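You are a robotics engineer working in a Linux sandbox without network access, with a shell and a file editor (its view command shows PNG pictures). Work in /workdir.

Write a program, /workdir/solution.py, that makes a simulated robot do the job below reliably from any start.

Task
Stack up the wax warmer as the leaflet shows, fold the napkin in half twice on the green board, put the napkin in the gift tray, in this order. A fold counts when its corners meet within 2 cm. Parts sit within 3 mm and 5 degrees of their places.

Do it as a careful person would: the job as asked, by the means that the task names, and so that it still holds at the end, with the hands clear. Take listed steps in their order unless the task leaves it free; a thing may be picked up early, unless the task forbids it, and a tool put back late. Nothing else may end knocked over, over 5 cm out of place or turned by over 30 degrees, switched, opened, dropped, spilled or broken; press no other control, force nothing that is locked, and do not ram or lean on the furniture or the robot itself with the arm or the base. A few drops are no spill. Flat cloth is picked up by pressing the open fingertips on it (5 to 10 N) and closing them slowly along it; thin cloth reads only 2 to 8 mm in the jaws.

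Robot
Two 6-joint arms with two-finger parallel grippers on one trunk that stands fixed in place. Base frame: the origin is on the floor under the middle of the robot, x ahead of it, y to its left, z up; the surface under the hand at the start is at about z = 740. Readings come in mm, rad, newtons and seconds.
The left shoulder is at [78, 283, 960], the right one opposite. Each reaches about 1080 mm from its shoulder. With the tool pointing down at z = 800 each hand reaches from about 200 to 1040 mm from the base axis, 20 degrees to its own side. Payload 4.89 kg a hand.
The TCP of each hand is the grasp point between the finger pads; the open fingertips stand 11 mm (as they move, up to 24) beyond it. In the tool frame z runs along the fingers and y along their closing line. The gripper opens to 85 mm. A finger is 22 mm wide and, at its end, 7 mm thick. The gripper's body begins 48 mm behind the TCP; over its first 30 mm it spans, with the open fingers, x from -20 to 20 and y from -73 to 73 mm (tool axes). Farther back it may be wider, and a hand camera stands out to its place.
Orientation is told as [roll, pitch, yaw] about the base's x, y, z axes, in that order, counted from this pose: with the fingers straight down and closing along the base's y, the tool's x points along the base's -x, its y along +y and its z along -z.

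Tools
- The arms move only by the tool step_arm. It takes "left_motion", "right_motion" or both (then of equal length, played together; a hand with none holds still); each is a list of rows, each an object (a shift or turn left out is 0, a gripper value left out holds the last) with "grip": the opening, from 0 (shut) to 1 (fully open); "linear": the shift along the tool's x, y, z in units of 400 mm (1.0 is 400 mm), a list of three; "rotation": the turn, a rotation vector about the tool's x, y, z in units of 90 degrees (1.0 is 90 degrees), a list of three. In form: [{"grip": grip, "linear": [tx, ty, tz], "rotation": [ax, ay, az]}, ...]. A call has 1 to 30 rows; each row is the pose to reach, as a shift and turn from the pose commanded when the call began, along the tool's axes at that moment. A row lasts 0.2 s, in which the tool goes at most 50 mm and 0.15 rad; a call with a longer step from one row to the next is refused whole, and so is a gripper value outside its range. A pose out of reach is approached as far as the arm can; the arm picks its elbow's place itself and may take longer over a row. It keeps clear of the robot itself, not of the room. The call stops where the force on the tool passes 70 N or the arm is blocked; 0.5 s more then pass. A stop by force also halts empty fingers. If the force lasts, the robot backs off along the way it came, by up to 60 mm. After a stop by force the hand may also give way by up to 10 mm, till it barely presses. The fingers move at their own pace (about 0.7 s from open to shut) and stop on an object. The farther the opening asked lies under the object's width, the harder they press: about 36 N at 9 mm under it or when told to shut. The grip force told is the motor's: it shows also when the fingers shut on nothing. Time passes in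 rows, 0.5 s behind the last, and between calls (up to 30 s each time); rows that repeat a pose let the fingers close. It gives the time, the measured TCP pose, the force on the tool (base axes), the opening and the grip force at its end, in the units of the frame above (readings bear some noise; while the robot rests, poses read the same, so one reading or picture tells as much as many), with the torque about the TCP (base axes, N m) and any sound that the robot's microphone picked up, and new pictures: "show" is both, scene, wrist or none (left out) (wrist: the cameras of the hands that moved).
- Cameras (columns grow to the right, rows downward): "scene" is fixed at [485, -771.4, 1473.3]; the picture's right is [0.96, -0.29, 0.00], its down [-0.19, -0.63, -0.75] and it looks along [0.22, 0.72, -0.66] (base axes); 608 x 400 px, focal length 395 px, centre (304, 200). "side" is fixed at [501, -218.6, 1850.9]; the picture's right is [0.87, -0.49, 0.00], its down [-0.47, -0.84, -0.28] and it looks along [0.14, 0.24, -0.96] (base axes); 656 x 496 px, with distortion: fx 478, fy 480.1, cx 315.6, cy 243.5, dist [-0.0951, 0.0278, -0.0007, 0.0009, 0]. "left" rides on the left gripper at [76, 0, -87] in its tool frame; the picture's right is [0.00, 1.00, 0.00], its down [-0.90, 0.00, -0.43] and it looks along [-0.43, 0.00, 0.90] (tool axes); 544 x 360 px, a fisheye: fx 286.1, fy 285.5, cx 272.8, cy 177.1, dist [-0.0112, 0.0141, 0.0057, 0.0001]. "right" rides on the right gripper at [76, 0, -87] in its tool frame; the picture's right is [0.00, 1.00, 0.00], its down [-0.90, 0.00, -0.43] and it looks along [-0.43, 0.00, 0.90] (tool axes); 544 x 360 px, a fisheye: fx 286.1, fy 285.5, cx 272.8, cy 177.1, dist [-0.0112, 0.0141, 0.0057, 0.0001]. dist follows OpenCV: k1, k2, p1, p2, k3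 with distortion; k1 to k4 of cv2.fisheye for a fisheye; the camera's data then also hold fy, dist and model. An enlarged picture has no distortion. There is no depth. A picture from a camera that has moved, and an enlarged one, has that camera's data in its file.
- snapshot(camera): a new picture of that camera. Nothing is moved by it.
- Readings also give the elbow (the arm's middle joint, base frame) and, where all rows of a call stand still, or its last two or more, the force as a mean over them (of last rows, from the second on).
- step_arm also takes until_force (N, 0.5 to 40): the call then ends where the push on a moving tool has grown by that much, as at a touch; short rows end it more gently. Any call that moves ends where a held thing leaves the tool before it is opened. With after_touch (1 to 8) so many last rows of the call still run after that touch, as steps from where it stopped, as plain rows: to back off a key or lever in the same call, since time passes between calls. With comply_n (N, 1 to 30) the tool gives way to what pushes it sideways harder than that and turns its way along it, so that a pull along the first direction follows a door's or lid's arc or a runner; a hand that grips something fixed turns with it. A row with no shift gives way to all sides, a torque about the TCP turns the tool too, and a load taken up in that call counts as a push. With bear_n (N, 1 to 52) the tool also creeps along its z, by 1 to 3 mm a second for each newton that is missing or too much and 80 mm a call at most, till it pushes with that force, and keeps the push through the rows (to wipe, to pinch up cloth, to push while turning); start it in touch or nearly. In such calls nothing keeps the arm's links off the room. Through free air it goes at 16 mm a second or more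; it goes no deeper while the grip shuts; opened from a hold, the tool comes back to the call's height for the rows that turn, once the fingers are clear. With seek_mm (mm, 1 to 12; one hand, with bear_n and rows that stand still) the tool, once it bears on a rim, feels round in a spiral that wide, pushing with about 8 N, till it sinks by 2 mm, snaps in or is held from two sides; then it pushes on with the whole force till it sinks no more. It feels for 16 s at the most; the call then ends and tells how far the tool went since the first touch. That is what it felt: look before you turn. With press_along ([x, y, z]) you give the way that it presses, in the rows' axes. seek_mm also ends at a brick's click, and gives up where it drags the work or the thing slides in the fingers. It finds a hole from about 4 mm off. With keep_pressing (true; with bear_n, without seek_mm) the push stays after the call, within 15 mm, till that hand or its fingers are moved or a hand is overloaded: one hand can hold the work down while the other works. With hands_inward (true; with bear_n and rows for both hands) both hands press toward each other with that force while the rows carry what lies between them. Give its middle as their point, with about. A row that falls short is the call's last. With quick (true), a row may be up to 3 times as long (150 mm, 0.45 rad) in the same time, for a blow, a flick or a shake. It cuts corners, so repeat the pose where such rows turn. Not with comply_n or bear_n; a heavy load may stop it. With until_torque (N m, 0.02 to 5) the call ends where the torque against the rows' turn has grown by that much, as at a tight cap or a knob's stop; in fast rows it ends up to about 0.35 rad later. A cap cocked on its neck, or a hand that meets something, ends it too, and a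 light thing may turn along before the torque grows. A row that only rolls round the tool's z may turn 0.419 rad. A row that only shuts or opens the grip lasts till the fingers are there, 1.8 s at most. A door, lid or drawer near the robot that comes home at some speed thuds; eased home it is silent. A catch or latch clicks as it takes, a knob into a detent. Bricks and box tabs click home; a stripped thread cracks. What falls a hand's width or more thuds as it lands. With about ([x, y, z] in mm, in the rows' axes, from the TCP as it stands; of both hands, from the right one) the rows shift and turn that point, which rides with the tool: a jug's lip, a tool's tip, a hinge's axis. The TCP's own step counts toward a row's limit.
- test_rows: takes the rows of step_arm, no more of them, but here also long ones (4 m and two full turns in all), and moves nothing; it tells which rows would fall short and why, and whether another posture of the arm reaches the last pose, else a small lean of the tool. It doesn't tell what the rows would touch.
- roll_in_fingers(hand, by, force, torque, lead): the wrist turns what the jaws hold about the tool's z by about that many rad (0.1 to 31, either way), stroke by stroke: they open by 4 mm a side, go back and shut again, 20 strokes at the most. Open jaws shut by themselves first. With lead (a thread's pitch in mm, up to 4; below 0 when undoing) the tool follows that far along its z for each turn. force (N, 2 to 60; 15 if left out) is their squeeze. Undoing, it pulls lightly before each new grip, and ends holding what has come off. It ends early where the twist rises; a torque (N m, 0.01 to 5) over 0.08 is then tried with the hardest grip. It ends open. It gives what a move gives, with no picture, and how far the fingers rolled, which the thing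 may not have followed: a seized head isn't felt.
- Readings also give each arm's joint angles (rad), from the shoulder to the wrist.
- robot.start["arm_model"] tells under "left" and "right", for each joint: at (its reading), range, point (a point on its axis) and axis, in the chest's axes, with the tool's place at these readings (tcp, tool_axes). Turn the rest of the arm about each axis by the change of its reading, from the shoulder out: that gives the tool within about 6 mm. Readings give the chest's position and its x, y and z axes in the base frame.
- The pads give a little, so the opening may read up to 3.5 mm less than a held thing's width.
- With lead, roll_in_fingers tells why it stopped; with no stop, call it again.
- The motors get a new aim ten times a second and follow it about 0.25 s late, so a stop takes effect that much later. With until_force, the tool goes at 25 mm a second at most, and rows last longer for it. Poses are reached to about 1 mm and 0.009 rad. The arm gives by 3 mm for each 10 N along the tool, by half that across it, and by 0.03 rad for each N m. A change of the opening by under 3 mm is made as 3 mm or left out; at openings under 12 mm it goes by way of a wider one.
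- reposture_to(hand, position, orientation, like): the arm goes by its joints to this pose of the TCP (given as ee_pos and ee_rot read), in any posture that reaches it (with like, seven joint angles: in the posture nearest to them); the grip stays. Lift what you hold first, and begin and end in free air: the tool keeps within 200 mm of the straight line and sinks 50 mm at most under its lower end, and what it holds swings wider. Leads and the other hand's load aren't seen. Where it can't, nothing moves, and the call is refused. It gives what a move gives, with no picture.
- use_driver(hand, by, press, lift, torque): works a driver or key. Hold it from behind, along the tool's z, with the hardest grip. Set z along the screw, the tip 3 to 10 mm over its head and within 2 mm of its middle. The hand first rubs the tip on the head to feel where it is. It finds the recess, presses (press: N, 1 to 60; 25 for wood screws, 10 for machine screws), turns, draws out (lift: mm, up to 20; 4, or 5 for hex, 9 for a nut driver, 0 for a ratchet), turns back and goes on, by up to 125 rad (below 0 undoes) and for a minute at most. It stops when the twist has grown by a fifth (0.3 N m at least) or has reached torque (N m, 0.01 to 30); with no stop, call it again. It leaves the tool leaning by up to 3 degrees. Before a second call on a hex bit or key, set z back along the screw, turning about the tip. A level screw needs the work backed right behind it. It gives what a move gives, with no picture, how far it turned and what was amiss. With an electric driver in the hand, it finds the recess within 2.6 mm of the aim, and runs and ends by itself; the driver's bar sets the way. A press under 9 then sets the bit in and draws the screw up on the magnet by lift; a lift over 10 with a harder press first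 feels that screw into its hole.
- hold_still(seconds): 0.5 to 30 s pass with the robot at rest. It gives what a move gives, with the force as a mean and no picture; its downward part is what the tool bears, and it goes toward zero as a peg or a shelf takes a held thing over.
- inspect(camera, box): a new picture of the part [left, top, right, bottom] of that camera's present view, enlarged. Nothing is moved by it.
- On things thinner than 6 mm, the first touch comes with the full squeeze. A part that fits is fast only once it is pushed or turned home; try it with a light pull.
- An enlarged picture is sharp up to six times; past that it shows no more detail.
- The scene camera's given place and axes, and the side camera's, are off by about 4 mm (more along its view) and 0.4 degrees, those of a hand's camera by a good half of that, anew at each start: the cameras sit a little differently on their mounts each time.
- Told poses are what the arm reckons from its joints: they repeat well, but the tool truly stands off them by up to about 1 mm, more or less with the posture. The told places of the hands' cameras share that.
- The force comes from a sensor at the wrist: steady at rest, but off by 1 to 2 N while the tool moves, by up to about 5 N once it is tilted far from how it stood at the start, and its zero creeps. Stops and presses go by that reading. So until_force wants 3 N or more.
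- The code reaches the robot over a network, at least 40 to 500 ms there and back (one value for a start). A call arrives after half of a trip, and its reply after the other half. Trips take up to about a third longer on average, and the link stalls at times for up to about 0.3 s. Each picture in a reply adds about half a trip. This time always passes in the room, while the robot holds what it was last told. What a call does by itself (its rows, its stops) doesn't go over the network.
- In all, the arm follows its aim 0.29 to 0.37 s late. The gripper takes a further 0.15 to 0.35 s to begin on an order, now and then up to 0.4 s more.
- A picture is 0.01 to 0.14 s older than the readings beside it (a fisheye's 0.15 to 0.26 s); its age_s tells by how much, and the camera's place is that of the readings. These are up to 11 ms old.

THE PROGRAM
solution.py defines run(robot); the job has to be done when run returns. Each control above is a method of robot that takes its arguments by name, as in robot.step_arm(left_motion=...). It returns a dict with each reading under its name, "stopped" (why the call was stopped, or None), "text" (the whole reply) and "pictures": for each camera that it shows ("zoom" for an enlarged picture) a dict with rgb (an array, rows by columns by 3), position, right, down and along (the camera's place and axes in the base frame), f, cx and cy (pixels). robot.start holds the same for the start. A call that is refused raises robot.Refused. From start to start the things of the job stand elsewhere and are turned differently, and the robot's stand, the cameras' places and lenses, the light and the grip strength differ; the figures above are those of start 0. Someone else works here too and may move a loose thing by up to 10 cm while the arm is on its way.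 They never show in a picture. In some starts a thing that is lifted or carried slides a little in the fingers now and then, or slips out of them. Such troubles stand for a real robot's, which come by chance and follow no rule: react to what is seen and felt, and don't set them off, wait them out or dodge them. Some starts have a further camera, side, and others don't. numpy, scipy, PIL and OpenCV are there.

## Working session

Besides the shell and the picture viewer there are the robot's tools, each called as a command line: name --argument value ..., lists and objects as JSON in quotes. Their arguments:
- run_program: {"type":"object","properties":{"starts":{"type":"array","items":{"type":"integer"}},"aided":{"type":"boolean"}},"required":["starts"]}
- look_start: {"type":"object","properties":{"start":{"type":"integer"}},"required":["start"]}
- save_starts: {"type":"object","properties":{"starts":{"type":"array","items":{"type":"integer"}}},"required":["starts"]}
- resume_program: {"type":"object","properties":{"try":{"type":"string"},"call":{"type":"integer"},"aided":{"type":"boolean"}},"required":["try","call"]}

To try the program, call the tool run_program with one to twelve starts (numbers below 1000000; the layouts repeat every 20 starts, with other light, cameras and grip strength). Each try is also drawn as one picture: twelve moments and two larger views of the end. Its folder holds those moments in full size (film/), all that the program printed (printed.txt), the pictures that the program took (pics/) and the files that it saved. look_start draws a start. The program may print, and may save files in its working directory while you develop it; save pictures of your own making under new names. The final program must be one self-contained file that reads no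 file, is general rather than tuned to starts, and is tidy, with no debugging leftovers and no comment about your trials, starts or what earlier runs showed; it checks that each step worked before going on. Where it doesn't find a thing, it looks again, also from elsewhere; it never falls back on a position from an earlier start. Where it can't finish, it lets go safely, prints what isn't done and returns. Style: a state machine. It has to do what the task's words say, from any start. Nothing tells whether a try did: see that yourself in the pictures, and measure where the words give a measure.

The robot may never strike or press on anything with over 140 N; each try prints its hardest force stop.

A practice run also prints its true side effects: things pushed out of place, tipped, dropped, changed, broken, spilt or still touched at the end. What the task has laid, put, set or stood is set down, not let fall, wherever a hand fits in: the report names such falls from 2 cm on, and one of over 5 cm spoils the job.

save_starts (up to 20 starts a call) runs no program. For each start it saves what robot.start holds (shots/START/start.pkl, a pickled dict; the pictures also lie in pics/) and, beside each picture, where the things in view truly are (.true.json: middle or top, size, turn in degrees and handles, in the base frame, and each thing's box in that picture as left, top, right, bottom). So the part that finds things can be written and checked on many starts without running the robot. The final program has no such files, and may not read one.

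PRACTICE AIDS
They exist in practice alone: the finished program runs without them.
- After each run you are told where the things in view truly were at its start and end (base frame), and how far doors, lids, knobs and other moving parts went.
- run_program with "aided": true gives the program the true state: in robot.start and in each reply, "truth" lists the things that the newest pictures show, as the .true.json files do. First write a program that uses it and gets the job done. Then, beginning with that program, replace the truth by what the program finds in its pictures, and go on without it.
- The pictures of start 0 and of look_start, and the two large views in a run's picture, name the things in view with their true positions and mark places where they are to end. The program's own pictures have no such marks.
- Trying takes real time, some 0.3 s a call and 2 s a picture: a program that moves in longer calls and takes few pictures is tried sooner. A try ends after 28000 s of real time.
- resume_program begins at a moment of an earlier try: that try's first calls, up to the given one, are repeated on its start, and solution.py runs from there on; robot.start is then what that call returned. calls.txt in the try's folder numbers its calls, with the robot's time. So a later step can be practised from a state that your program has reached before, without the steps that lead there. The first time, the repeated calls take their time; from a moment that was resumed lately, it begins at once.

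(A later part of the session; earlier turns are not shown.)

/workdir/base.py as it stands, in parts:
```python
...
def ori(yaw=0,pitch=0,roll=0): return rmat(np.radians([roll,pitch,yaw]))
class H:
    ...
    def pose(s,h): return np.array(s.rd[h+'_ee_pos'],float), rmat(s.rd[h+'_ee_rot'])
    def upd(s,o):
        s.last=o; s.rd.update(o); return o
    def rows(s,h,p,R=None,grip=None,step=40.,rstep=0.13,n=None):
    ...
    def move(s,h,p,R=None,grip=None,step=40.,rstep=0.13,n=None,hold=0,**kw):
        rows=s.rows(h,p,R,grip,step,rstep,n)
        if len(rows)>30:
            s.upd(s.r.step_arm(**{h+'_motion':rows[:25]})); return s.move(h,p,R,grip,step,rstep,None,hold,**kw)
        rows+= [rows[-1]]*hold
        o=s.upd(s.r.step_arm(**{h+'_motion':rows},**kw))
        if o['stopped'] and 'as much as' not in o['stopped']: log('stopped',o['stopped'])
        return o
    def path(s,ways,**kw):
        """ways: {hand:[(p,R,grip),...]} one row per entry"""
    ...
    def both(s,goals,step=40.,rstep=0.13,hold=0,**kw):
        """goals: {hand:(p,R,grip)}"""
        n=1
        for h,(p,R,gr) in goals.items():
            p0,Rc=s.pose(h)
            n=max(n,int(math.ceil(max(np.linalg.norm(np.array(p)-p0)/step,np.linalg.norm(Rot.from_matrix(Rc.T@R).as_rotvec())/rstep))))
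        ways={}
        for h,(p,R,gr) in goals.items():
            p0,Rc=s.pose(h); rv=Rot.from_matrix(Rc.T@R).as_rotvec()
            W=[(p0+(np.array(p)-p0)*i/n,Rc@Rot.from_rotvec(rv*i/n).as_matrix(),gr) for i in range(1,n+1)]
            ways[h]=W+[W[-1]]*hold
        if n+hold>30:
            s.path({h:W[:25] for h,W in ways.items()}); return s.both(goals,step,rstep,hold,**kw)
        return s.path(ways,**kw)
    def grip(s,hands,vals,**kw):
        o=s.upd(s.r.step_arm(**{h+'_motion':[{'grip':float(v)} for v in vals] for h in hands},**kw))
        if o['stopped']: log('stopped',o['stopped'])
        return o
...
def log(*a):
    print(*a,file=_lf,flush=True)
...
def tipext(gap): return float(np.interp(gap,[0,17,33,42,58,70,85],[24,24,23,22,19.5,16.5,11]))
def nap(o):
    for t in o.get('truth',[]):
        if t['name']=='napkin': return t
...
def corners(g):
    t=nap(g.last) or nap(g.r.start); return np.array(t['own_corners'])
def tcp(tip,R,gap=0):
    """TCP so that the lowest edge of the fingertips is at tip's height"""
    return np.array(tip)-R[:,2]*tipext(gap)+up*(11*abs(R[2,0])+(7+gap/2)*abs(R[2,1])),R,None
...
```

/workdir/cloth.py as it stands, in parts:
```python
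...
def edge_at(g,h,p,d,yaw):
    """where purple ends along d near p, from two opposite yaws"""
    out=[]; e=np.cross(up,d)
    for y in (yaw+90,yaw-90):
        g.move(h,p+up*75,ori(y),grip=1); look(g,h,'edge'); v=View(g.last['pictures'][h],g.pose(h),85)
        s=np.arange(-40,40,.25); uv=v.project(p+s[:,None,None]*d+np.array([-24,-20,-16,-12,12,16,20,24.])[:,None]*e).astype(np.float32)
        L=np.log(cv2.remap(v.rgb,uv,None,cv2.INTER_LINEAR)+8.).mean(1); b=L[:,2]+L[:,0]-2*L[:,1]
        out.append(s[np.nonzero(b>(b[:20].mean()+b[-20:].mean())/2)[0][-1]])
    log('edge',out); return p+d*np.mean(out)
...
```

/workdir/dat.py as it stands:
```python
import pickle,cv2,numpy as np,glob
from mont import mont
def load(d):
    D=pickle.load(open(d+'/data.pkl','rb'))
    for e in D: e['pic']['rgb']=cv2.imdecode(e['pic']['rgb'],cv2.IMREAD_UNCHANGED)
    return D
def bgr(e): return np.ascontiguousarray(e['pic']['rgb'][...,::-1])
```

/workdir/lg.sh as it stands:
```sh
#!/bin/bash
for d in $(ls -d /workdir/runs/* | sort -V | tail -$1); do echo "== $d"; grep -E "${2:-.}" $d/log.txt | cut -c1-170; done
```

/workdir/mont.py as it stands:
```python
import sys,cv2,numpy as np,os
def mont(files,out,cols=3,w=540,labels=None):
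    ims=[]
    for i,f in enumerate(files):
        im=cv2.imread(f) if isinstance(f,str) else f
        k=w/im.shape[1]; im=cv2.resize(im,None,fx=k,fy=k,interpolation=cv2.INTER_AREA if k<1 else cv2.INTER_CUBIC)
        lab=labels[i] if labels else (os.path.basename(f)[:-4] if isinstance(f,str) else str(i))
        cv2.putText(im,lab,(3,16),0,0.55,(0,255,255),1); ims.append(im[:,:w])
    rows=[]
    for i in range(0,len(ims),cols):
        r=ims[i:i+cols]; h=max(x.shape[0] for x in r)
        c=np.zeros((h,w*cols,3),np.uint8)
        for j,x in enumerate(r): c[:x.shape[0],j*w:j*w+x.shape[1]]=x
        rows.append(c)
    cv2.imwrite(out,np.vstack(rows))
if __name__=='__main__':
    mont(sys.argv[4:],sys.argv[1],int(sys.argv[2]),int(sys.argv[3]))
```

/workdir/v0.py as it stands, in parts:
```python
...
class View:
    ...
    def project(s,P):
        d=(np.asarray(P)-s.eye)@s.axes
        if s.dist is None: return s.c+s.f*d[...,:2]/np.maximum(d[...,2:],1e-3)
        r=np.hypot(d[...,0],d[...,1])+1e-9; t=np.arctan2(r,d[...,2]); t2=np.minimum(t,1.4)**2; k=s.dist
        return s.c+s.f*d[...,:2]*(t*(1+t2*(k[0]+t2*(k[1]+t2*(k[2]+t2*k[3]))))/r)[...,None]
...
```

run_program --starts '[241,262,285,307,324,346]' --aided true

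```text
start 241: the program ran to its end; ended at 100 s after 41 calls; force stops 0; side effects: none; picture: runs/018_start241/film.png
truly, at the start (base frame, mm): warmer foot middle [736.0, 329.0, 750.0], turned 72.0 degrees; tealight cup middle [767.0, 621.0, 749.0], turned 41.0 degrees; tealight middle [591.0, 537.0, 756.0], turned -24.0 degrees; warmer sleeve middle [611.0, 356.0, 775.0], turned 21.0 degrees; copper collar middle [894.0, 340.0, 749.0], turned 63.0 degrees; melting dish middle [899.0, 557.0, 750.0], turned 68.0 degrees; wax tart middle [640.0, 441.0, 748.0], turned -170.0 degrees; pierced dome middle [812.0, 477.0, 760.0], turned 91.0 degrees; napkin middle [730.0, 75.0, 744.0], its own corners [[581.0, 217.0, 745.0], [587.0, -64.0, 745.0], [871.0, -62.0, 745.0], [864.0, 219.0, 745.0]], 100% lying open; green board top [710.0, 80.0, 744.0], turned -90.0 degrees; gift tray top [674.0, -235.0, 745.0], turned -93.0 degrees; gift tray middle [674.0, -235.0, 751.0], turned -93.0 degrees
truly, at the end (base frame, mm): warmer foot middle [736.0, 329.0, 750.0], turned 72.0 degrees; tealight cup middle [767.0, 621.0, 749.0], turned 41.0 degrees; tealight middle [591.0, 537.0, 756.0], turned -24.0 degrees; warmer sleeve middle [611.0, 356.0, 775.0], turned 21.0 degrees; copper collar middle [894.0, 340.0, 749.0], turned 63.0 degrees; melting dish middle [899.0, 557.0, 750.0], turned 68.0 degrees; wax tart middle [640.0, 441.0, 748.0], turned -170.0 degrees; pierced dome middle [812.0, 477.0, 760.0], turned 91.0 degrees; napkin middle [653.0, 34.0, 753.0], its own corners [[699.0, 118.0, 747.0], [640.0, 63.0, 745.0], [732.0, 86.0, 745.0], [732.0, 104.0, 745.0]], 30% lying open; green board top [710.0, 80.0, 744.0], turned -90.0 degrees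; gift tray top [674.0, -235.0, 745.0], turned -93.0 degrees; gift tray middle [674.0, -235.0, 751.0], turned -93.0 degrees; warmer leaflet middle [1052.0, 246.0, 873.0], turned -91.0 degrees

start 262: the program crashed; ended at 1250 s after 1020 calls; force stops 0; side effects: none; picture: runs/018_start262/film.png
truly, at the start (base frame, mm): warmer foot middle [743.0, 181.0, 750.0], turned 16.0 degrees; tealight cup middle [598.0, 156.0, 749.0], turned 165.0 degrees; tealight middle [848.0, 405.0, 756.0], turned -18.0 degrees; warmer sleeve middle [710.0, 287.0, 775.0], turned -91.0 degrees; copper collar middle [896.0, 222.0, 749.0], turned 101.0 degrees; melting dish middle [928.0, 313.0, 750.0], turned 38.0 degrees; wax tart middle [628.0, 260.0, 748.0], turned 148.0 degrees; pierced dome middle [624.0, 411.0, 760.0], turned 13.0 degrees; napkin middle [749.0, -82.0, 744.0], its own corners [[588.0, 46.0, 745.0], [619.0, -233.0, 745.0], [902.0, -206.0, 745.0], [870.0, 74.0, 745.0]], 100% lying open; green board top [760.0, -70.0, 744.0], turned -90.0 degrees; gift tray top [685.0, -377.0, 745.0], turned -92.0 degrees; gift tray middle [685.0, -377.0, 751.0], turned -92.0 degrees; wax tablet middle [755.0, 670.0, 789.0], turned -82.0 degrees
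truly, at the end (base frame, mm): warmer foot middle [743.0, 181.0, 750.0], turned 16.0 degrees; tealight cup middle [598.0, 156.0, 749.0], turned 165.0 degrees; tealight middle [848.0, 405.0, 756.0], turned -18.0 degrees; warmer sleeve middle [710.0, 287.0, 775.0], turned -91.0 degrees; copper collar middle [896.0, 222.0, 749.0], turned 101.0 degrees; melting dish middle [928.0, 313.0, 750.0], turned 38.0 degrees; wax tart middle [628.0, 260.0, 748.0], turned 148.0 degrees; pierced dome middle [624.0, 411.0, 760.0], turned 13.0 degrees; napkin middle [709.0, -81.0, 746.0], its own corners [[773.0, 65.0, 745.0], [776.0, -215.0, 745.0], [782.0, -218.0, 745.0], [775.0, 62.0, 745.0]], 54% lying open; green board top [760.0, -70.0, 744.0], turned -90.0 degrees; gift tray top [685.0, -377.0, 745.0], turned -92.0 degrees; warmer leaflet middle [1106.0, 159.0, 873.0], turned -90.0 degrees; gift tray middle [685.0, -377.0, 751.0], turned -92.0 degrees
Traceback (most recent call last):
  File "solution.py", line 7, in run
    order=fold1(g,B,P); fold2(g,B,P,order)
                        ~~~~~^^^^^^^^^^^^^
  File "<string>", line 93, in fold2
  File "<string>", line 36, in lay
  File "<string>", line 56, in both
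  File "<string>", line 56, in both
  File "<string>", line 56, in both
  [Previous line repeated 982 more times]
  File "<string>", line 41, in path
RecursionError: maximum recursion depth exceeded

start 285: the program ran to its end; ended at 96 s after 41 calls; force stops 0; side effects: none; picture: runs/018_start285/film.png
truly, at the start (base frame, mm): warmer foot middle [593.0, 191.0, 750.0], turned -23.0 degrees; tealight cup middle [488.0, 136.0, 749.0], turned 76.0 degrees; tealight middle [547.0, 314.0, 756.0], turned 45.0 degrees; warmer sleeve middle [652.0, 431.0, 775.0], turned 28.0 degrees; copper collar middle [773.0, 224.0, 749.0], turned -44.0 degrees; melting dish middle [819.0, 115.0, 750.0], turned -3.0 degrees; wax tart middle [730.0, 115.0, 748.0], turned -89.0 degrees; pierced dome middle [810.0, 401.0, 760.0], turned -162.0 degrees; napkin middle [630.0, -131.0, 744.0], its own corners [[488.0, 18.0, 745.0], [481.0, -263.0, 745.0], [764.0, -275.0, 745.0], [771.0, 6.0, 745.0]], 100% lying open; green board top [660.0, -120.0, 744.0], turned -90.0 degrees; gift tray top [609.0, -428.0, 745.0], turned -96.0 degrees; gift tray middle [609.0, -428.0, 751.0], turned -96.0 degrees
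truly, at the end (base frame, mm): warmer foot middle [593.0, 191.0, 750.0], turned -23.0 degrees; tealight cup middle [488.0, 136.0, 749.0], turned 76.0 degrees; tealight middle [547.0, 314.0, 756.0], turned 45.0 degrees; warmer sleeve middle [652.0, 431.0, 775.0], turned 28.0 degrees; copper collar middle [773.0, 224.0, 749.0], turned -44.0 degrees; melting dish middle [819.0, 115.0, 750.0], turned -3.0 degrees; wax tart middle [730.0, 115.0, 748.0], turned -89.0 degrees; pierced dome middle [810.0, 401.0, 760.0], turned -162.0 degrees; napkin middle [589.0, -168.0, 755.0], its own corners [[612.0, -70.0, 747.0], [601.0, -164.0, 745.0], [646.0, -129.0, 748.0], [677.0, -110.0, 745.0]], 30% lying open; green board top [660.0, -120.0, 744.0], turned -90.0 degrees; gift tray top [609.0, -428.0, 745.0], turned -96.0 degrees; gift tray middle [609.0, -428.0, 751.0], turned -96.0 degrees

start 307: the program ran to its end; ended at 102 s after 42 calls; force stops 0; side effects: none; picture: runs/018_start307/film.png
truly, at the start (base frame, mm): warmer foot middle [636.0, 286.0, 750.0], turned -152.0 degrees; tealight cup middle [746.0, 153.0, 749.0], turned -97.0 degrees; tealight middle [785.0, 236.0, 756.0], turned 50.0 degrees; warmer sleeve middle [760.0, 330.0, 775.0], turned -53.0 degrees; copper collar middle [746.0, 481.0, 749.0], turned 53.0 degrees; melting dish middle [876.0, 267.0, 750.0], turned 101.0 degrees; wax tart middle [632.0, 447.0, 748.0], turned -145.0 degrees; pierced dome middle [875.0, 364.0, 760.0], turned 10.0 degrees; napkin middle [780.0, -79.0, 744.0], its own corners [[626.0, 58.0, 745.0], [642.0, -222.0, 745.0], [925.0, -212.0, 745.0], [909.0, 69.0, 745.0]], 100% lying open; green board top [760.0, -70.0, 744.0], turned -90.0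 degrees; gift tray top [787.0, -393.0, 745.0], turned -84.0 degrees; wax tablet middle [755.0, 670.0, 789.0], turned -82.0 degrees; folded class t-shirt middle [802.0, 677.0, 771.0], turned -89.0 degrees
truly, at the end (base frame, mm): warmer foot middle [636.0, 286.0, 750.0], turned -152.0 degrees; tealight cup middle [746.0, 153.0, 749.0], turned -97.0 degrees; tealight middle [785.0, 236.0, 756.0], turned 50.0 degrees; warmer sleeve middle [760.0, 330.0, 775.0], turned -53.0 degrees; copper collar middle [746.0, 481.0, 749.0], turned 53.0 degrees; melting dish middle [876.0, 267.0, 750.0], turned 101.0 degrees; wax tart middle [632.0, 447.0, 748.0], turned -145.0 degrees; pierced dome middle [875.0, 364.0, 760.0], turned 10.0 degrees; napkin middle [760.0, -97.0, 751.0], its own corners [[771.0, 61.0, 745.0], [779.0, -215.0, 746.0], [857.0, -173.0, 746.0], [793.0, -74.0, 745.0]], 38% lying open; green board top [760.0, -70.0, 744.0], turned -90.0 degrees; gift tray top [787.0, -393.0, 745.0], turned -84.0 degrees; gift tray middle [787.0, -393.0, 751.0], turned -84.0 degrees

start 324: the program crashed; ended at 1275 s after 1020 calls; force stops 0; side effects: none; picture: runs/018_start324/film.png
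truly, at the start (base frame, mm): warmer foot middle [710.0, 198.0, 750.0], turned -101.0 degrees; tealight cup middle [586.0, 279.0, 749.0], turned 157.0 degrees; tealight middle [853.0, 237.0, 756.0], turned 144.0 degrees; warmer sleeve middle [808.0, 434.0, 775.0], turned -10.0 degrees; copper collar middle [771.0, 308.0, 749.0], turned -12.0 degrees; melting dish middle [863.0, 341.0, 750.0], turned 36.0 degrees; wax tart middle [526.0, 217.0, 748.0], turned 88.0 degrees; pierced dome middle [598.0, 404.0, 760.0], turned 116.0 degrees; napkin middle [735.0, -79.0, 744.0], its own corners [[593.0, 70.0, 745.0], [585.0, -211.0, 745.0], [869.0, -223.0, 745.0], [876.0, 58.0, 745.0]], 100% lying open; green board top [710.0, -70.0, 744.0], turned -90.0 degrees; gift tray top [743.0, -371.0, 745.0], turned -91.0 degrees; gift tray middle [743.0, -371.0, 751.0], turned -91.0 degrees
truly, at the end (base frame, mm): warmer foot middle [710.0, 198.0, 750.0], turned -101.0 degrees; tealight cup middle [586.0, 279.0, 749.0], turned 157.0 degrees; tealight middle [853.0, 237.0, 756.0], turned 144.0 degrees; warmer sleeve middle [808.0, 434.0, 775.0], turned -10.0 degrees; copper collar middle [771.0, 308.0, 749.0], turned -12.0 degrees; melting dish middle [863.0, 341.0, 750.0], turned 36.0 degrees; wax tart middle [526.0, 217.0, 748.0], turned 88.0 degrees; pierced dome middle [598.0, 404.0, 760.0], turned 116.0 degrees; napkin middle [660.0, -82.0, 746.0], its own corners [[723.0, 65.0, 745.0], [726.0, -217.0, 745.0], [733.0, -220.0, 745.0], [727.0, 61.0, 745.0]], 54% lying open; green board top [710.0, -70.0, 744.0], turned -90.0 degrees; gift tray top [743.0, -371.0, 745.0], turned -91.0 degrees; warmer leaflet middle [1050.0, 100.0, 873.0], turned -85.0 degrees; gift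 tray middle [743.0, -371.0, 751.0], turned -91.0 degrees
Traceback (most recent call last):
  File "solution.py", line 7, in run
    order=fold1(g,B,P); fold2(g,B,P,order)
                        ~~~~~^^^^^^^^^^^^^
  File "<string>", line 93, in fold2
  File "<string>", line 36, in lay
  File "<string>", line 56, in both
  File "<string>", line 56, in both
  File "<string>", line 56, in both
  [Previous line repeated 982 more times]
  File "<string>", line 41, in path
RecursionError: maximum recursion depth exceeded

start 346: the program ran to its end; ended at 97 s after 42 calls; force stops 0; side effects: none; picture: runs/018_start346/film.png
truly, at the start (base frame, mm): warmer foot middle [709.0, 308.0, 750.0], turned -37.0 degrees; tealight cup middle [599.0, 502.0, 749.0], turned -176.0 degrees; tealight middle [584.0, 269.0, 756.0], turned 93.0 degrees; warmer sleeve middle [700.0, 556.0, 775.0], turned -8.0 degrees; copper collar middle [850.0, 349.0, 749.0], turned -26.0 degrees; melting dish middle [605.0, 421.0, 750.0], turned -99.0 degrees; wax tart middle [778.0, 411.0, 748.0], turned 89.0 degrees; pierced dome middle [831.0, 536.0, 760.0], turned 85.0 degrees; napkin middle [736.0, 24.0, 744.0], its own corners [[586.0, 165.0, 745.0], [594.0, -116.0, 745.0], [878.0, -112.0, 745.0], [869.0, 169.0, 745.0]], 100% lying open; green board top [710.0, 30.0, 744.0], turned -90.0 degrees; gift tray top [684.0, -283.0, 745.0], turned -83.0 degrees; gift tray middle [684.0, -283.0, 751.0], turned -83.0 degrees; wax tablet middle [705.0, 770.0, 789.0], turned -82.0 degrees; folded class t-shirt middle [752.0, 777.0, 771.0], turned -89.0 degrees; folded class t-shirt middle [744.0, 769.0, 750.0], turned -91.0 degrees
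truly, at the end (base frame, mm): warmer foot middle [709.0, 308.0, 750.0], turned -37.0 degrees; tealight cup middle [599.0, 502.0, 749.0], turned -176.0 degrees; tealight middle [584.0, 269.0, 756.0], turned 93.0 degrees; warmer sleeve middle [700.0, 556.0, 775.0], turned -8.0 degrees; copper collar middle [850.0, 349.0, 749.0], turned -26.0 degrees; melting dish middle [605.0, 421.0, 750.0], turned -99.0 degrees; wax tart middle [778.0, 411.0, 748.0], turned 89.0 degrees; pierced dome middle [831.0, 536.0, 760.0], turned 85.0 degrees; napkin middle [692.0, 10.0, 751.0], its own corners [[699.0, 169.0, 745.0], [730.0, -107.0, 745.0], [795.0, 17.0, 749.0], [701.0, 44.0, 758.0]], 38% lying open; green board top [710.0, 30.0, 744.0], turned -90.0 degrees; gift tray top [684.0, -283.0, 745.0], turned -83.0 degrees; gift tray middle [684.0, -283.0, 751.0], turned -83.0 degrees; warmer leaflet middle [1038.0, 247.0, 873.0], turned -90.0 degrees
```

```bash
cd /workdir && ./lg.sh 6 "GAP2|REL|F1|stopped|tension|edge"; python3 mont.py view/a.png 6 320 $(for k in 6 2 1; do for d in runs/018*; do ls $d/pics/*.png | grep -v /000_ | tail -$k | head -1; done; done)
```

```text
== /workdir/runs/018_start241
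F1 [-2.  4.] [-3.  3.]
edge [np.float64(10.0), np.float64(11.25)]
GAP2 left [4.2, 2.3]
REL hang [(-45, 20), (-6, -15), (-64, -41)] max 75
REL F2 [(-33, 15), (0, -18), (-93, -39)] max 100
== /workdir/runs/018_start262
F1 [-2.  3.] [-6.  3.]
edge [np.float64(11.75), np.float64(12.25)]
GAP2 right [0.0, 0.0]
REL hang [(-2, 3), (2, -280), (-4, -277)] max 283
stopped stopped in row 2 (left hand): the arm was blocked (arm near the other arm); the commanded pose is now the measured one
stopped stopped in row 2 (left hand): the arm was blocked (arm near the other arm); the commanded pose is now the measured one
stopped stopped in row 2 (left hand): the arm was blocked (arm near the other arm); the commanded pose is now the measured one
stopped stopped in row 2 (left hand): the arm was blocked (arm near the other arm); the commanded pose is now the measured one
stopped stopped in row 2 (left hand): the arm was blocked (hand on the other arm); the commanded pose is now the measured one
stopped stopped in row 1 (left hand): the arm was blocked (hand on the other arm); the commanded pose is now the measured one
stopped stopped in row 2 (left hand): the arm was blocked (hand on the other arm); the commanded pose is now the measured one
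== /workdir/runs/018_start285
F1 [-13.  20.] [21. 22.]
edge [np.float64(8.0), np.float64(4.5)]
GAP2 right [1.6, 1.6]
REL hang [(-77, 41), (-42, -13), (-75, -46)] max 88
REL F2 [(-63, 43), (-32, -17), (-79, -50)] max 94
== /workdir/runs/018_start307
F1 [-3.  5.] [-3.  4.]
edge [np.float64(10.25), np.float64(11.0)]
GAP2 right [2.0, 0.0]
REL hang [(-37, 148), (15, 9), (-31, -129)] max 277
REL F2 [(-19, 135), (62, -100), (-17, -141)] max 276
== /workdir/runs/018_start324
F1 [-4.  4.] [-7.  3.]
edge [np.float64(10.0), np.float64(14.0)]
GAP2 right [0.0, 0.0]
REL hang [(-4, 4), (2, -281), (-5, -278)] max 285
stopped stopped in row 2 (left hand): the arm was blocked (arm near the other arm); the commanded pose is now the measured one
stopped stopped in row 2 (left hand): the arm was blocked (arm near the other arm); the commanded pose is now the measured one
stopped stopped in row 2 (left hand): the arm was blocked (arm near the other arm); the commanded pose is now the measured one
stopped stopped in row 2 (left hand): the arm was blocked (hand on the other arm); the commanded pose is now the measured one
stopped stopped in row 1 (left hand): the arm was blocked (hand on the other arm); the commanded pose is now the measured one
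== /workdir/runs/018_start346
F1 [-7.  7.] [-5.  6.]
edge [np.float64(12.75), np.float64(10.75)]
GAP2 left [2.0, 0.0]
REL hang [(-82, 127), (15, -26), (-55, -147)] max 274
REL F2 [(1, 125), (93, -29), (26, -152)] max 277
```

View /workdir/view/a.png

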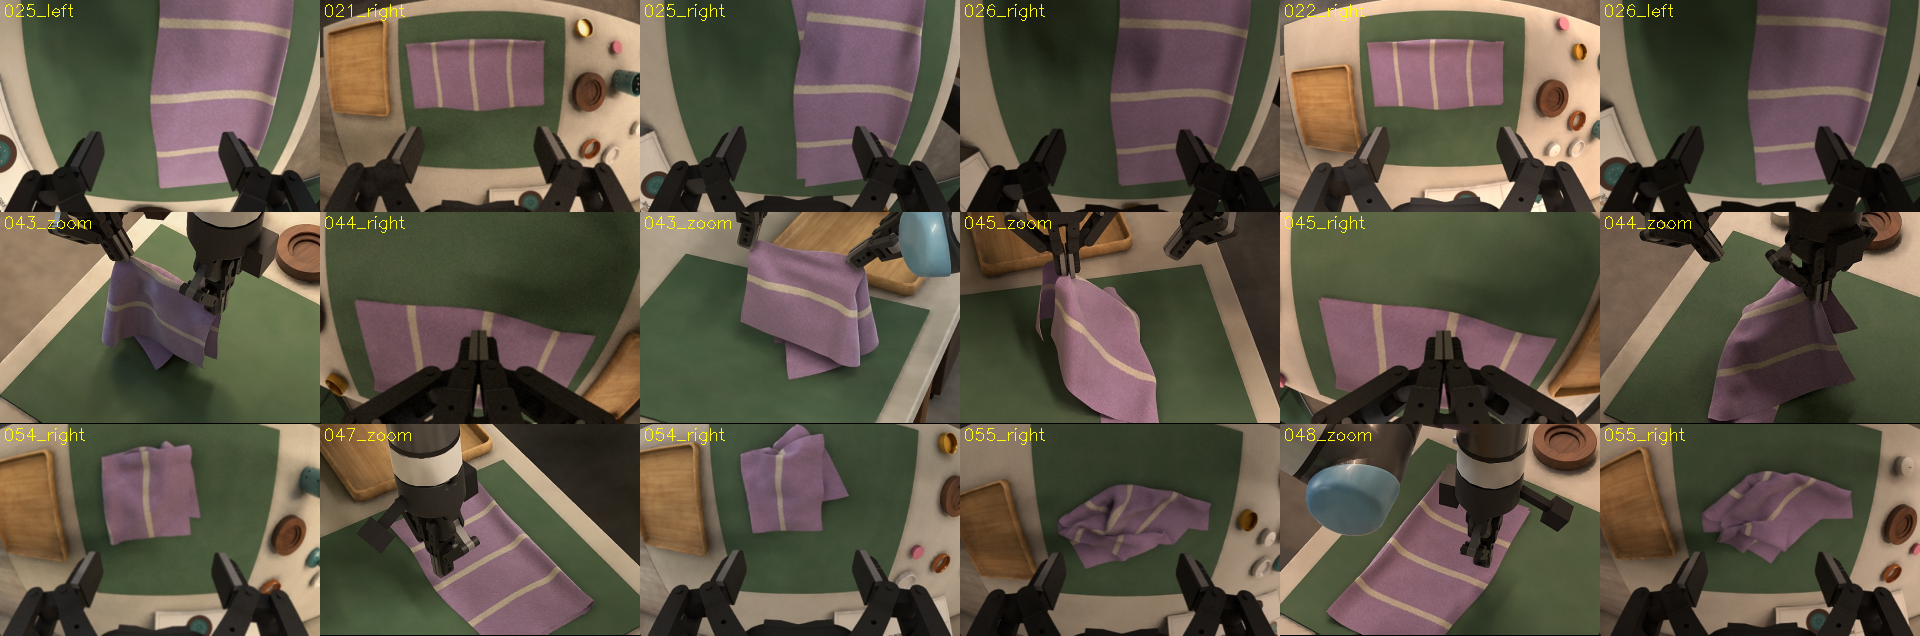

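```bash
cd /workdir && python3 - <<'EOF'
from dat import *; from v0 import *
ims=[]
for d,tag in (('runs/017_start201','open'),('runs/017_start222','open'),('runs/017_start201','strip'),('runs/018_start285','strip')):
    e=[e for e in load(d) if e['tag']==tag][0]; v=View(e['pic'],e['pose'],85); c=np.array(e['truth']['green board']['top'])
    X,Y=np.meshgrid(np.arange(-190,190,.5),np.arange(-190,190,.5),indexing='ij'); P=np.dstack([X,Y,0*X+1])+c
    im=cv2.remap(bgr(e),v.project(P).astype(np.float32),None,cv2.INTER_CUBIC)
    for q in e['truth']['napkin']['own_corners']: cv2.circle(im,(int((q[1]-c[1]+190)*2),int((q[0]-c[0]+190)*2)),3,(0,0,255),1)
    ims.append(im)
ims+=[cv2.imread('runs/018_start285/pics/043_zoom.png'),cv2.imread('runs/018_start307/pics/045_zoom.png')]
mont(ims,'view/a.png',3,620)
EOF
```

```text
(no output)
```

View /workdir/view/a.png

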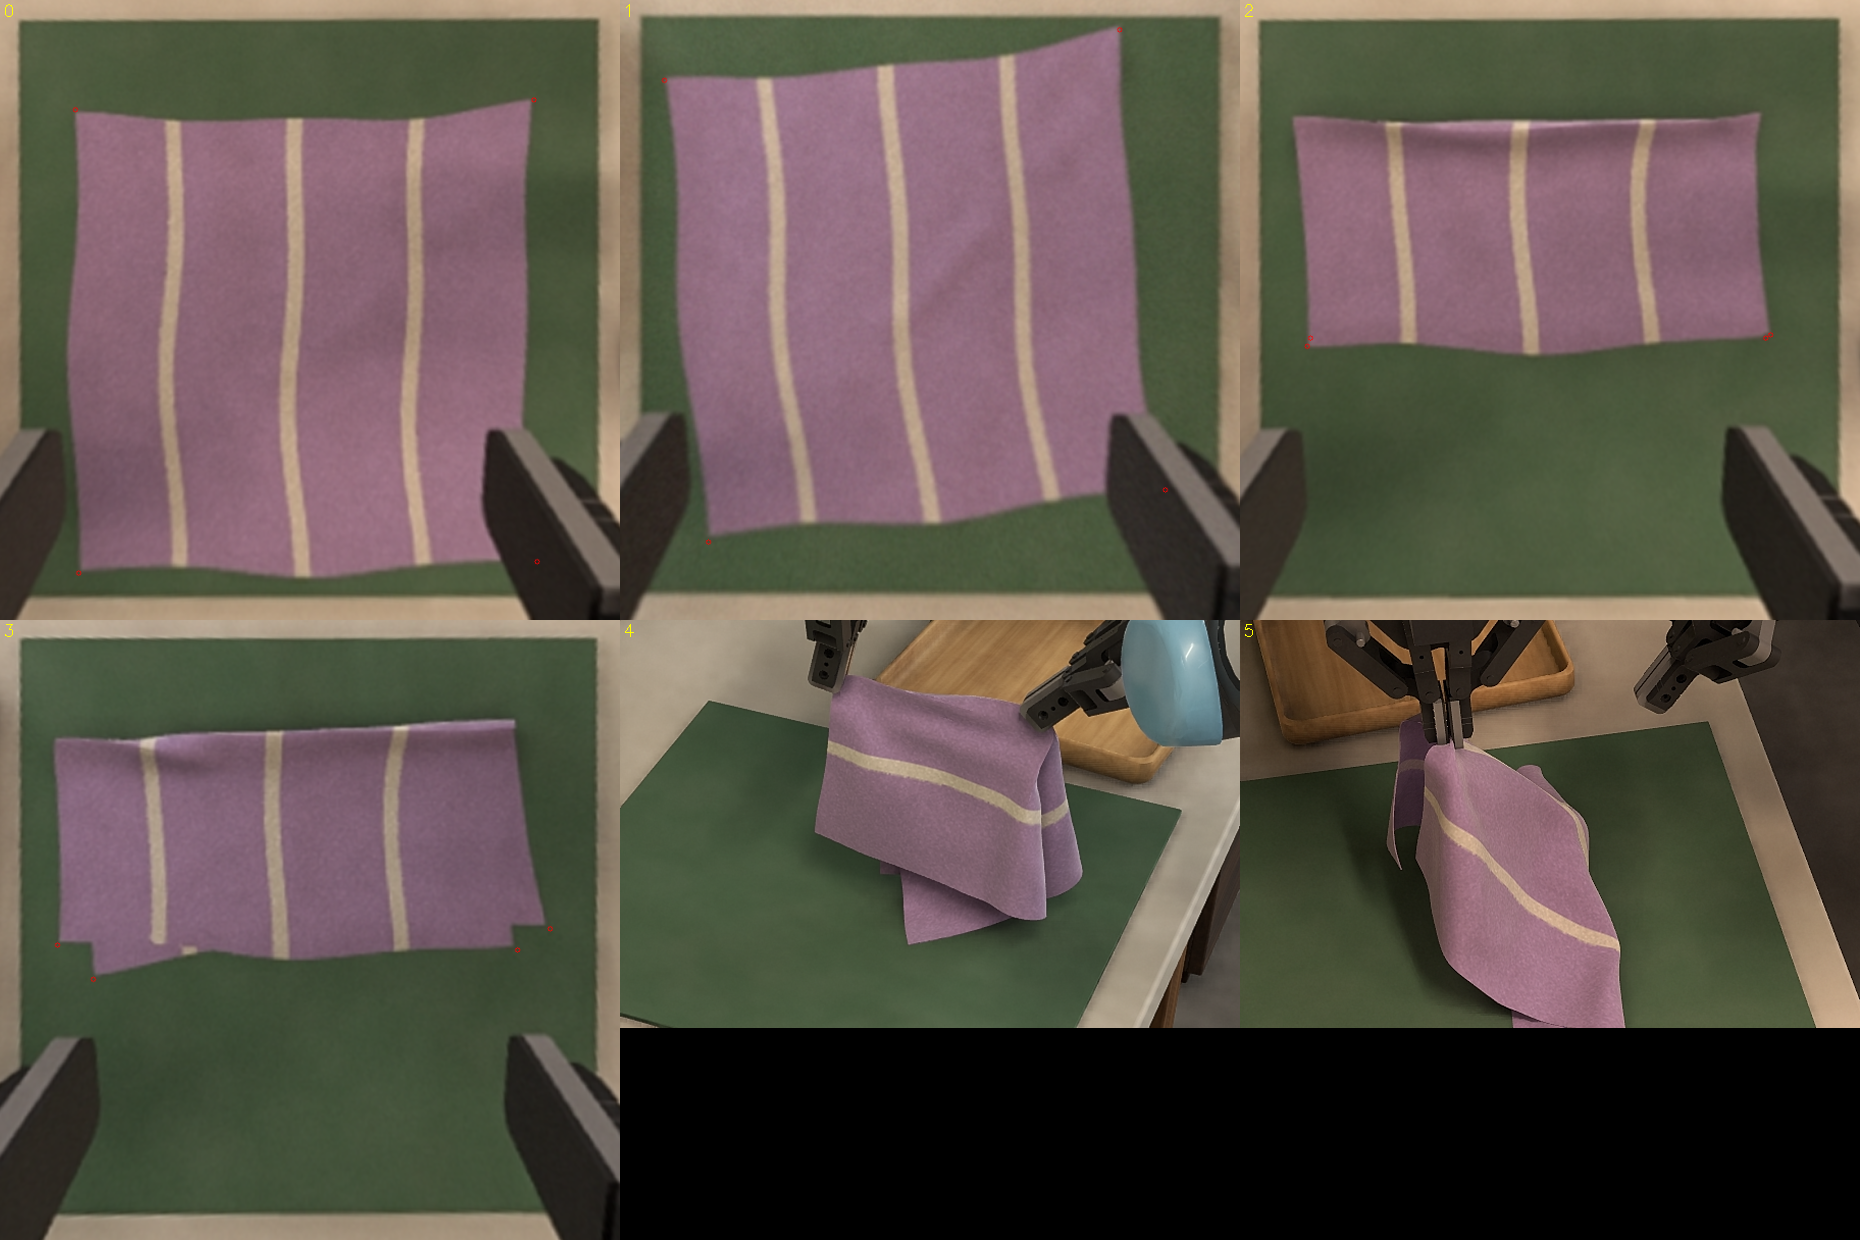

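```bash
cd /workdir && sed -n 1,16p runs/018_start241/calls.txt | tr '\n' ';'; python3 - <<'EOF'
s=open('base.py').read()
s=s.replace("s.upd(s.r.step_arm(**{h+'_motion':rows[:25]})); return","o=s.upd(s.r.step_arm(**{h+'_motion':rows[:25]})); s.guard(o); return")
s=s.replace("s.path({h:W[:25] for h,W in ways.items()}); return","s.guard(s.path({h:W[:25] for h,W in ways.items()})); return")
s=s.replace("    def grip(s,","    def guard(s,o):\n        s.n=getattr(s,'n',0)+1\n        if o['stopped'] or s.n>40: raise RuntimeError(str(o['stopped']))\n    def grip(s,")
open('base.py','w').write(s)
s=open('cloth.py').read()
s=s.replace("        g.move(h,p+up*75,ori(y),grip=1); look","        g.move(h,p+up*75,ori(yaw)); g.move(h,p+up*75,ori(y),grip=1); look")
open('cloth.py','w').write(s)
EOF
cat > solution.py <<'EOF'
exec(open('/workdir/base.py').read()); exec(open('/workdir/cloth.py').read())
def run(robot):
    g=H(robot); h='left'; g.upd(robot.hold_still(seconds=.5))
    def C():
        g.upd(robot.snapshot(camera='side')); t=nap(g.last)
        if t is None: g.upd(robot.snapshot(camera=h))
        c=corners(g); return c[[3,0,2,1]]
    C0=C(); log(C0); m=C0.mean(0); m[2]=747
    for ins,op,F,st,yaw in [(20,40,7,4,0),(20,40,15,4,0),(20,40,30,4,0),(30,40,7,4,0),(20,40,3,4,0),(20,40,7,40,0),(20,60,7,4,0),(20,80,7,4,0),(20,28,7,4,0),(20,60,7,4,90)]:
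        R=ori(yaw); p=m-[ins,0,0]; a=C()
        g.move(h,tcp(p+up*30,R,op)[0]-up*op/2*abs(R[2,1]),R,grip=op/85); g.move(h,tcp(p+up*3,R,op)[0],hold=2)
        g.grip([h],[op/85]*6,bear_n=F); z=g.pose(h)[0][2]-tipext(op)
        g.grip([h],np.array(list(np.arange(op-st,11,-st))+[0,0,0])/85,bear_n=F); gap=g.rd[h+'_finger_gap']; b=C()
        q=g.pose(h)[0]; g.path({h:[(q-up*(min(F,10)*.25+24-tipext(x)),R,x/85) for x in list(np.arange(12,op,4))+[op,op]]})
        g.move(h,q+up*25,R,step=10); c=C()
        log((ins,op,F,st,yaw),'z',round(z,1),'gap',gap,'shut',(b-a)[:,:2].astype(int).tolist(),'left',(c-C0)[:,:2].astype(int).tolist())
EOF
```

```text
1 3.3 s step_arm;2 5.2 s step_arm;3 6.5 s step_arm;4 8.2 s step_arm;5 9.9 s step_arm;6 11.6 s step_arm;7 22.4 s step_arm;8 25.7 s step_arm;9 27.8 s step_arm;10 33.2 s step_arm;11 35.1 s step_arm;12 36.8 s step_arm;13 40.2 s step_arm;14 42.9 s step_arm;15 44.0 s hold_still;16 44.0 s snapshot;
```

resume_program --try "runs/018_start241" --call 14 --aided true

```text
start 241: the program ran to its end; ended at 229 s after 92 calls; force stops 0; side effects: none; picture: runs/019_start241/film.png
truly, at the start (base frame, mm): warmer foot middle [736.0, 329.0, 750.0], turned 72.0 degrees; tealight cup middle [767.0, 621.0, 749.0], turned 41.0 degrees; tealight middle [591.0, 537.0, 756.0], turned -24.0 degrees; warmer sleeve middle [611.0, 356.0, 775.0], turned 21.0 degrees; copper collar middle [894.0, 340.0, 749.0], turned 63.0 degrees; melting dish middle [899.0, 557.0, 750.0], turned 68.0 degrees; wax tart middle [640.0, 441.0, 748.0], turned -170.0 degrees; pierced dome middle [812.0, 477.0, 760.0], turned 91.0 degrees; napkin middle [730.0, 75.0, 744.0], its own corners [[581.0, 217.0, 745.0], [587.0, -64.0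, 745.0], [871.0, -62.0, 745.0], [864.0, 219.0, 745.0]], 100% lying open; green board top [710.0, 80.0, 744.0], turned -90.0 degrees; gift tray top [674.0, -235.0, 745.0], turned -93.0 degrees; gift tray middle [674.0, -235.0, 751.0], turned -93.0 degrees
truly, at the end (base frame, mm): warmer foot middle [736.0, 329.0, 750.0], turned 72.0 degrees; tealight cup middle [767.0, 621.0, 749.0], turned 41.0 degrees; tealight middle [591.0, 537.0, 756.0], turned -24.0 degrees; warmer sleeve middle [611.0, 356.0, 775.0], turned 21.0 degrees; copper collar middle [894.0, 340.0, 749.0], turned 63.0 degrees; melting dish middle [899.0, 557.0, 750.0], turned 68.0 degrees; wax tart middle [640.0, 441.0, 748.0], turned -170.0 degrees; pierced dome middle [812.0, 477.0, 760.0], turned 91.0 degrees; napkin middle [690.0, 59.0, 747.0], its own corners [[738.0, 192.0, 745.0], [789.0, -30.0, 745.0], [802.0, -12.0, 745.0], [743.0, 176.0, 745.0]], 47% lying open; green board top [710.0, 80.0, 744.0], turned -90.0 degrees; gift tray top [674.0, -235.0, 745.0], turned -93.0 degrees; gift tray middle [674.0, -235.0, 751.0], turned -93.0 degrees; warmer leaflet middle [1052.0, 246.0, 873.0], turned -91.0 degrees
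```

```bash
cd /workdir && ./lg.sh 1
```

```text
== /workdir/runs/019_start241
[[726. 212. 745.]
 [724. 216. 745.]
 [733. -69. 745.]
 [730. -66. 745.]]
(20, 40, 7, 4, 0) z 745.5 gap 2.7 shut [[15, -20], [16, -19], [21, 25], [18, 20]] left [[3, -2], [4, -2], [13, 10], [9, 5]]
stopped stopped in row 5 (left hand): the held thing left the tool; the commanded pose is now the measured one
(20, 40, 15, 4, 0) z 745.4 gap 26.2 shut [[8, -9], [8, -9], [7, 8], [8, 8]] left [[6, -4], [7, -4], [18, 10], [11, 1]]
(20, 40, 30, 4, 0) z 745.1 gap 6.8 shut [[13, -22], [14, -21], [15, 20], [16, 21]] left [[20, -23], [20, -18], [36, 33], [30, 25]]
(30, 40, 7, 4, 0) z 745.6 gap 7.6 shut [[6, -21], [7, -18], [9, 24], [9, 20]] left [[19, -24], [18, -16], [42, 38], [35, 26]]
(20, 40, 3, 4, 0) z 745.8 gap 7.6 shut [[8, -20], [8, -16], [8, 24], [7, 17]] left [[18, -24], [15, -14], [45, 41], [36, 23]]
(20, 40, 7, 40, 0) z 745.4 gap 4.2 shut [[11, -25], [13, -22], [7, 30], [8, 24]] left [[20, -26], [17, -15], [48, 44], [37, 24]]
(20, 60, 7, 4, 0) z 745.1 gap 3.4 shut [[8, -35], [10, -34], [6, 39], [8, 32]] left [[19, -27], [16, -16], [52, 48], [40, 22]]
stopped stopped in row 6 (left hand): the held thing left the tool; the commanded pose is now the measured one
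stopped stopped in row 4 (left hand): the held thing left the tool; the commanded pose is now the measured one
(20, 80, 7, 4, 0) z 745.1 gap 62.3 shut [[4, -12], [5, -11], [3, 12], [4, 11]] left [[22, -31], [19, -20], [56, 54], [44, 28]]
(20, 28, 7, 4, 0) z 745.8 gap 11.8 shut [[2, -9], [3, -9], [1, 7], [2, 5]] left [[21, -31], [18, -20], [57, 53], [45, 26]]
stopped stopped in row 5 (left hand): the held thing left the tool; the commanded pose is now the measured one
(20, 60, 7, 4, 90) z 745.4 gap 46.4 shut [[-4, 0], [-5, 1], [9, 2], [10, 6]] left [[17, -36], [14, -24], [69, 57], [59, 36]]
```

```bash
cd /workdir && for d in runs/017* runs/018_start241 runs/010_start{2,22,42}; do echo $d; grep -B9 -A2 "GAP2" $d/log.txt | grep -E "nap|shut|bear" | tail -4 | cut -c1-150; done; grep -A3 "^shut" runs/010_start*/log.txt | grep nap | cut -c1-150
```

```text
runs/017_start201
bear 61.6 ('l', [711.3, 67.2, 768.0], [-1.4, 0.8, 9.1], 40.3, 0.8) ('r', [593.7, 66.4, 769.2], [-1.7, -1.9, 9.6], 40.9, 1.4)
shut 70.6 ('l', [711.5, 67.7, 769.7], [1.0, 1.5, 8.6], 1.7, 38.0) ('r', [593.3, 66.3, 770.7], [-1.7, -2.1, 9.5], 4.3, 4.7)
   nap  [[732, 196, 745], [720, -57, 745], [729, -56, 745], [734, 192, 745]] 765.0 0.48 d [253, 252, 9, 4, 249, 248]
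   nap hang [[709, 80, 745], [680, 41, 745], [724, 67, 766], [726, 73, 764]] 907.0 0.09 d [48, 19, 51, 18, 56, 6]
runs/017_start222
bear 63.4 ('r', [761.0, -83.3, 767.1], [-2.3, -0.6, 8.6], 48.8, 0.4) ('l', [644.1, -84.3, 769.3], [1.8, 1.5, 7.2], 48.4, 0.4)
shut 69.1 ('r', [761.3, -83.5, 770.2], [-1.0, -1.6, 7.8], 9.2, 27.7) ('l', [643.3, -85.7, 771.8], [2.3, 0.2, 6.0], 2.0, 30.1)
   nap  [[775, 48, 745], [772, -198, 745], [779, -201, 745], [780, 42, 745]] 763.0 0.46 d [246, 249, 7, 7, 240, 243]
   nap hang [[693, -25, 745], [688, -110, 745], [775, -111, 777], [773, -86, 764]] 907.0 0.13 d [85, 118, 87, 100, 88, 25]
runs/017_start245
bear 62.3 ('r', [653.0, -131.0, 768.0], [-1.2, -0.6, 7.1], 40.5, 0.8) ('l', [538.4, -137.4, 770.2], [-0.5, 4.7, 11.5], 40.8, 0.4)
shut 71.9 ('r', [653.1, -130.8, 769.6], [-1.2, -0.1, 6.4], 1.7, 38.1) ('l', [538.1, -137.8, 772.1], [0.2, 3.4, 11.0], 7.5, 6.5)
   nap  [[652, 12, 745], [666, -257, 745], [680, -254, 745], [674, -5, 745]] 765.0 0.51 d [269, 267, 14, 27, 252, 249]
   nap hang [[581, -106, 745], [571, -211, 745], [666, -145, 765], [682, -122, 764]] 904.0 0.17 d [105, 93, 115, 102, 142, 28]
runs/017_start267
bear 57.8 ('r', [765.9, -85.4, 767.1], [-1.5, -0.7, 8.2], 48.3, 1.1) ('l', [646.4, -86.4, 769.1], [0.3, 0.8, 8.1], 48.1, 1.2)
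shut 67.6 ('r', [766.0, -85.6, 770.2], [-0.3, -2.0, 8.2], 10.8, 25.8) ('l', [645.5, -86.7, 771.6], [0.3, -0.1, 7.7], 6.8, 5.7)
   nap  [[775, 47, 745], [774, -199, 745], [780, -201, 745], [771, 43, 746]] 766.0 0.45 d [246, 248, 6, 5, 242, 244]
   nap hang [[753, -62, 745], [711, -129, 745], [778, -85, 777], [776, -88, 762]] 905.0 0.13 d [79, 33, 80, 34, 76, 3]
runs/018_start241
bear 69.7 ('l', [733.5, 73.5, 767.9], [-1.2, 0.1, 7.2], 36.9, 0.0) ('r', [594.2, 70.3, 770.6], [0.3, -0.9, 5.4], 36.9, 1.1)
shut 79.2 ('l', [734.4, 73.8, 769.3], [0.4, -0.8, 5.8], 4.2, 2.0) ('r', [593.3, 70.1, 771.6], [-0.7, -2.1, 6.2], 2.3, 19.8)
   nap  [[715, 211, 745], [718, -61, 745], [733, -53, 745], [731, 195, 745]] 764.0 0.5 d [272, 264, 17, 22, 256, 248]
   nap hang [[689, 105, 745], [671, 44, 745], [728, 71, 767], [734, 86, 767]] 906.0 0.1 d [63, 51, 63, 48, 75, 16]
runs/010_start2
runs/010_start22
runs/010_start42
runs/010_start2/log.txt-   nap  [[606, 48, 745], [637, -232, 745], [886, -207, 745], [851, 73, 745]] 758.0 0.91 d [281, 378, 250, 246, 372, 282]
runs/010_start2/log.txt-   nap hang [[737, 63, 760], [761, -218, 759], [762, -217, 759], [738, 59, 764]] 899.0 0.08 d [282, 281, 1, 4, 277, 277]
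runs/010_start2/log.txt-   nap  [[777, 57, 745], [775, -194, 745], [784, -195, 745], [778, 54, 745]] 768.0 0.46 d [251, 252, 9, 3, 248, 249]
runs/010_start2/log.txt-   nap hang [[778, -63, 761], [768, -70, 763], [764, -76, 764], [776, -62, 765]] 908.0 0.07 d [12, 19, 7, 2, 11, 18]
runs/010_start22/log.txt-   nap  [[606, 48, 745], [638, -232, 745], [886, -207, 745], [851, 73, 745]] 758.0 0.91 d [281, 378, 249, 246, 372, 282]
runs/010_start22/log.txt-   nap hang [[732, 62, 759], [761, -217, 759], [762, -218, 759], [734, 60, 764]] 899.0 0.07 d [280, 281, 1, 2, 278, 279]
runs/010_start22/log.txt-   nap  [[772, 58, 745], [778, -190, 745], [793, -182, 745], [782, 42, 745]] 768.0 0.44 d [248, 240, 17, 18, 232, 224]
runs/010_start22/log.txt-   nap hang [[709, -32, 745], [709, -104, 745], [784, -64, 777], [783, -26, 791]] 910.0 0.13 d [72, 81, 85, 74, 107, 38]
runs/010_start42/log.txt-   nap  [[605, 48, 745], [638, -232, 745], [886, -207, 745], [851, 73, 745]] 759.0 0.91 d [281, 379, 249, 247, 372, 282]
runs/010_start42/log.txt-   nap hang [[721, 61, 758], [756, -218, 760], [758, -219, 759], [725, 58, 762]] 900.0 0.08 d [281, 282, 2, 5, 277, 278]
runs/010_start42/log.txt-   nap  [[777, 56, 745], [779, -191, 745], [785, -194, 745], [783, 42, 745]] 769.0 0.45 d [247, 250, 6, 15, 233, 236]
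runs/010_start42/log.txt-   nap hang [[776, -55, 761], [774, -68, 763], [769, -69, 767], [776, -45, 784]] 909.0 0.1 d [13, 15, 5, 10, 23, 25]
```

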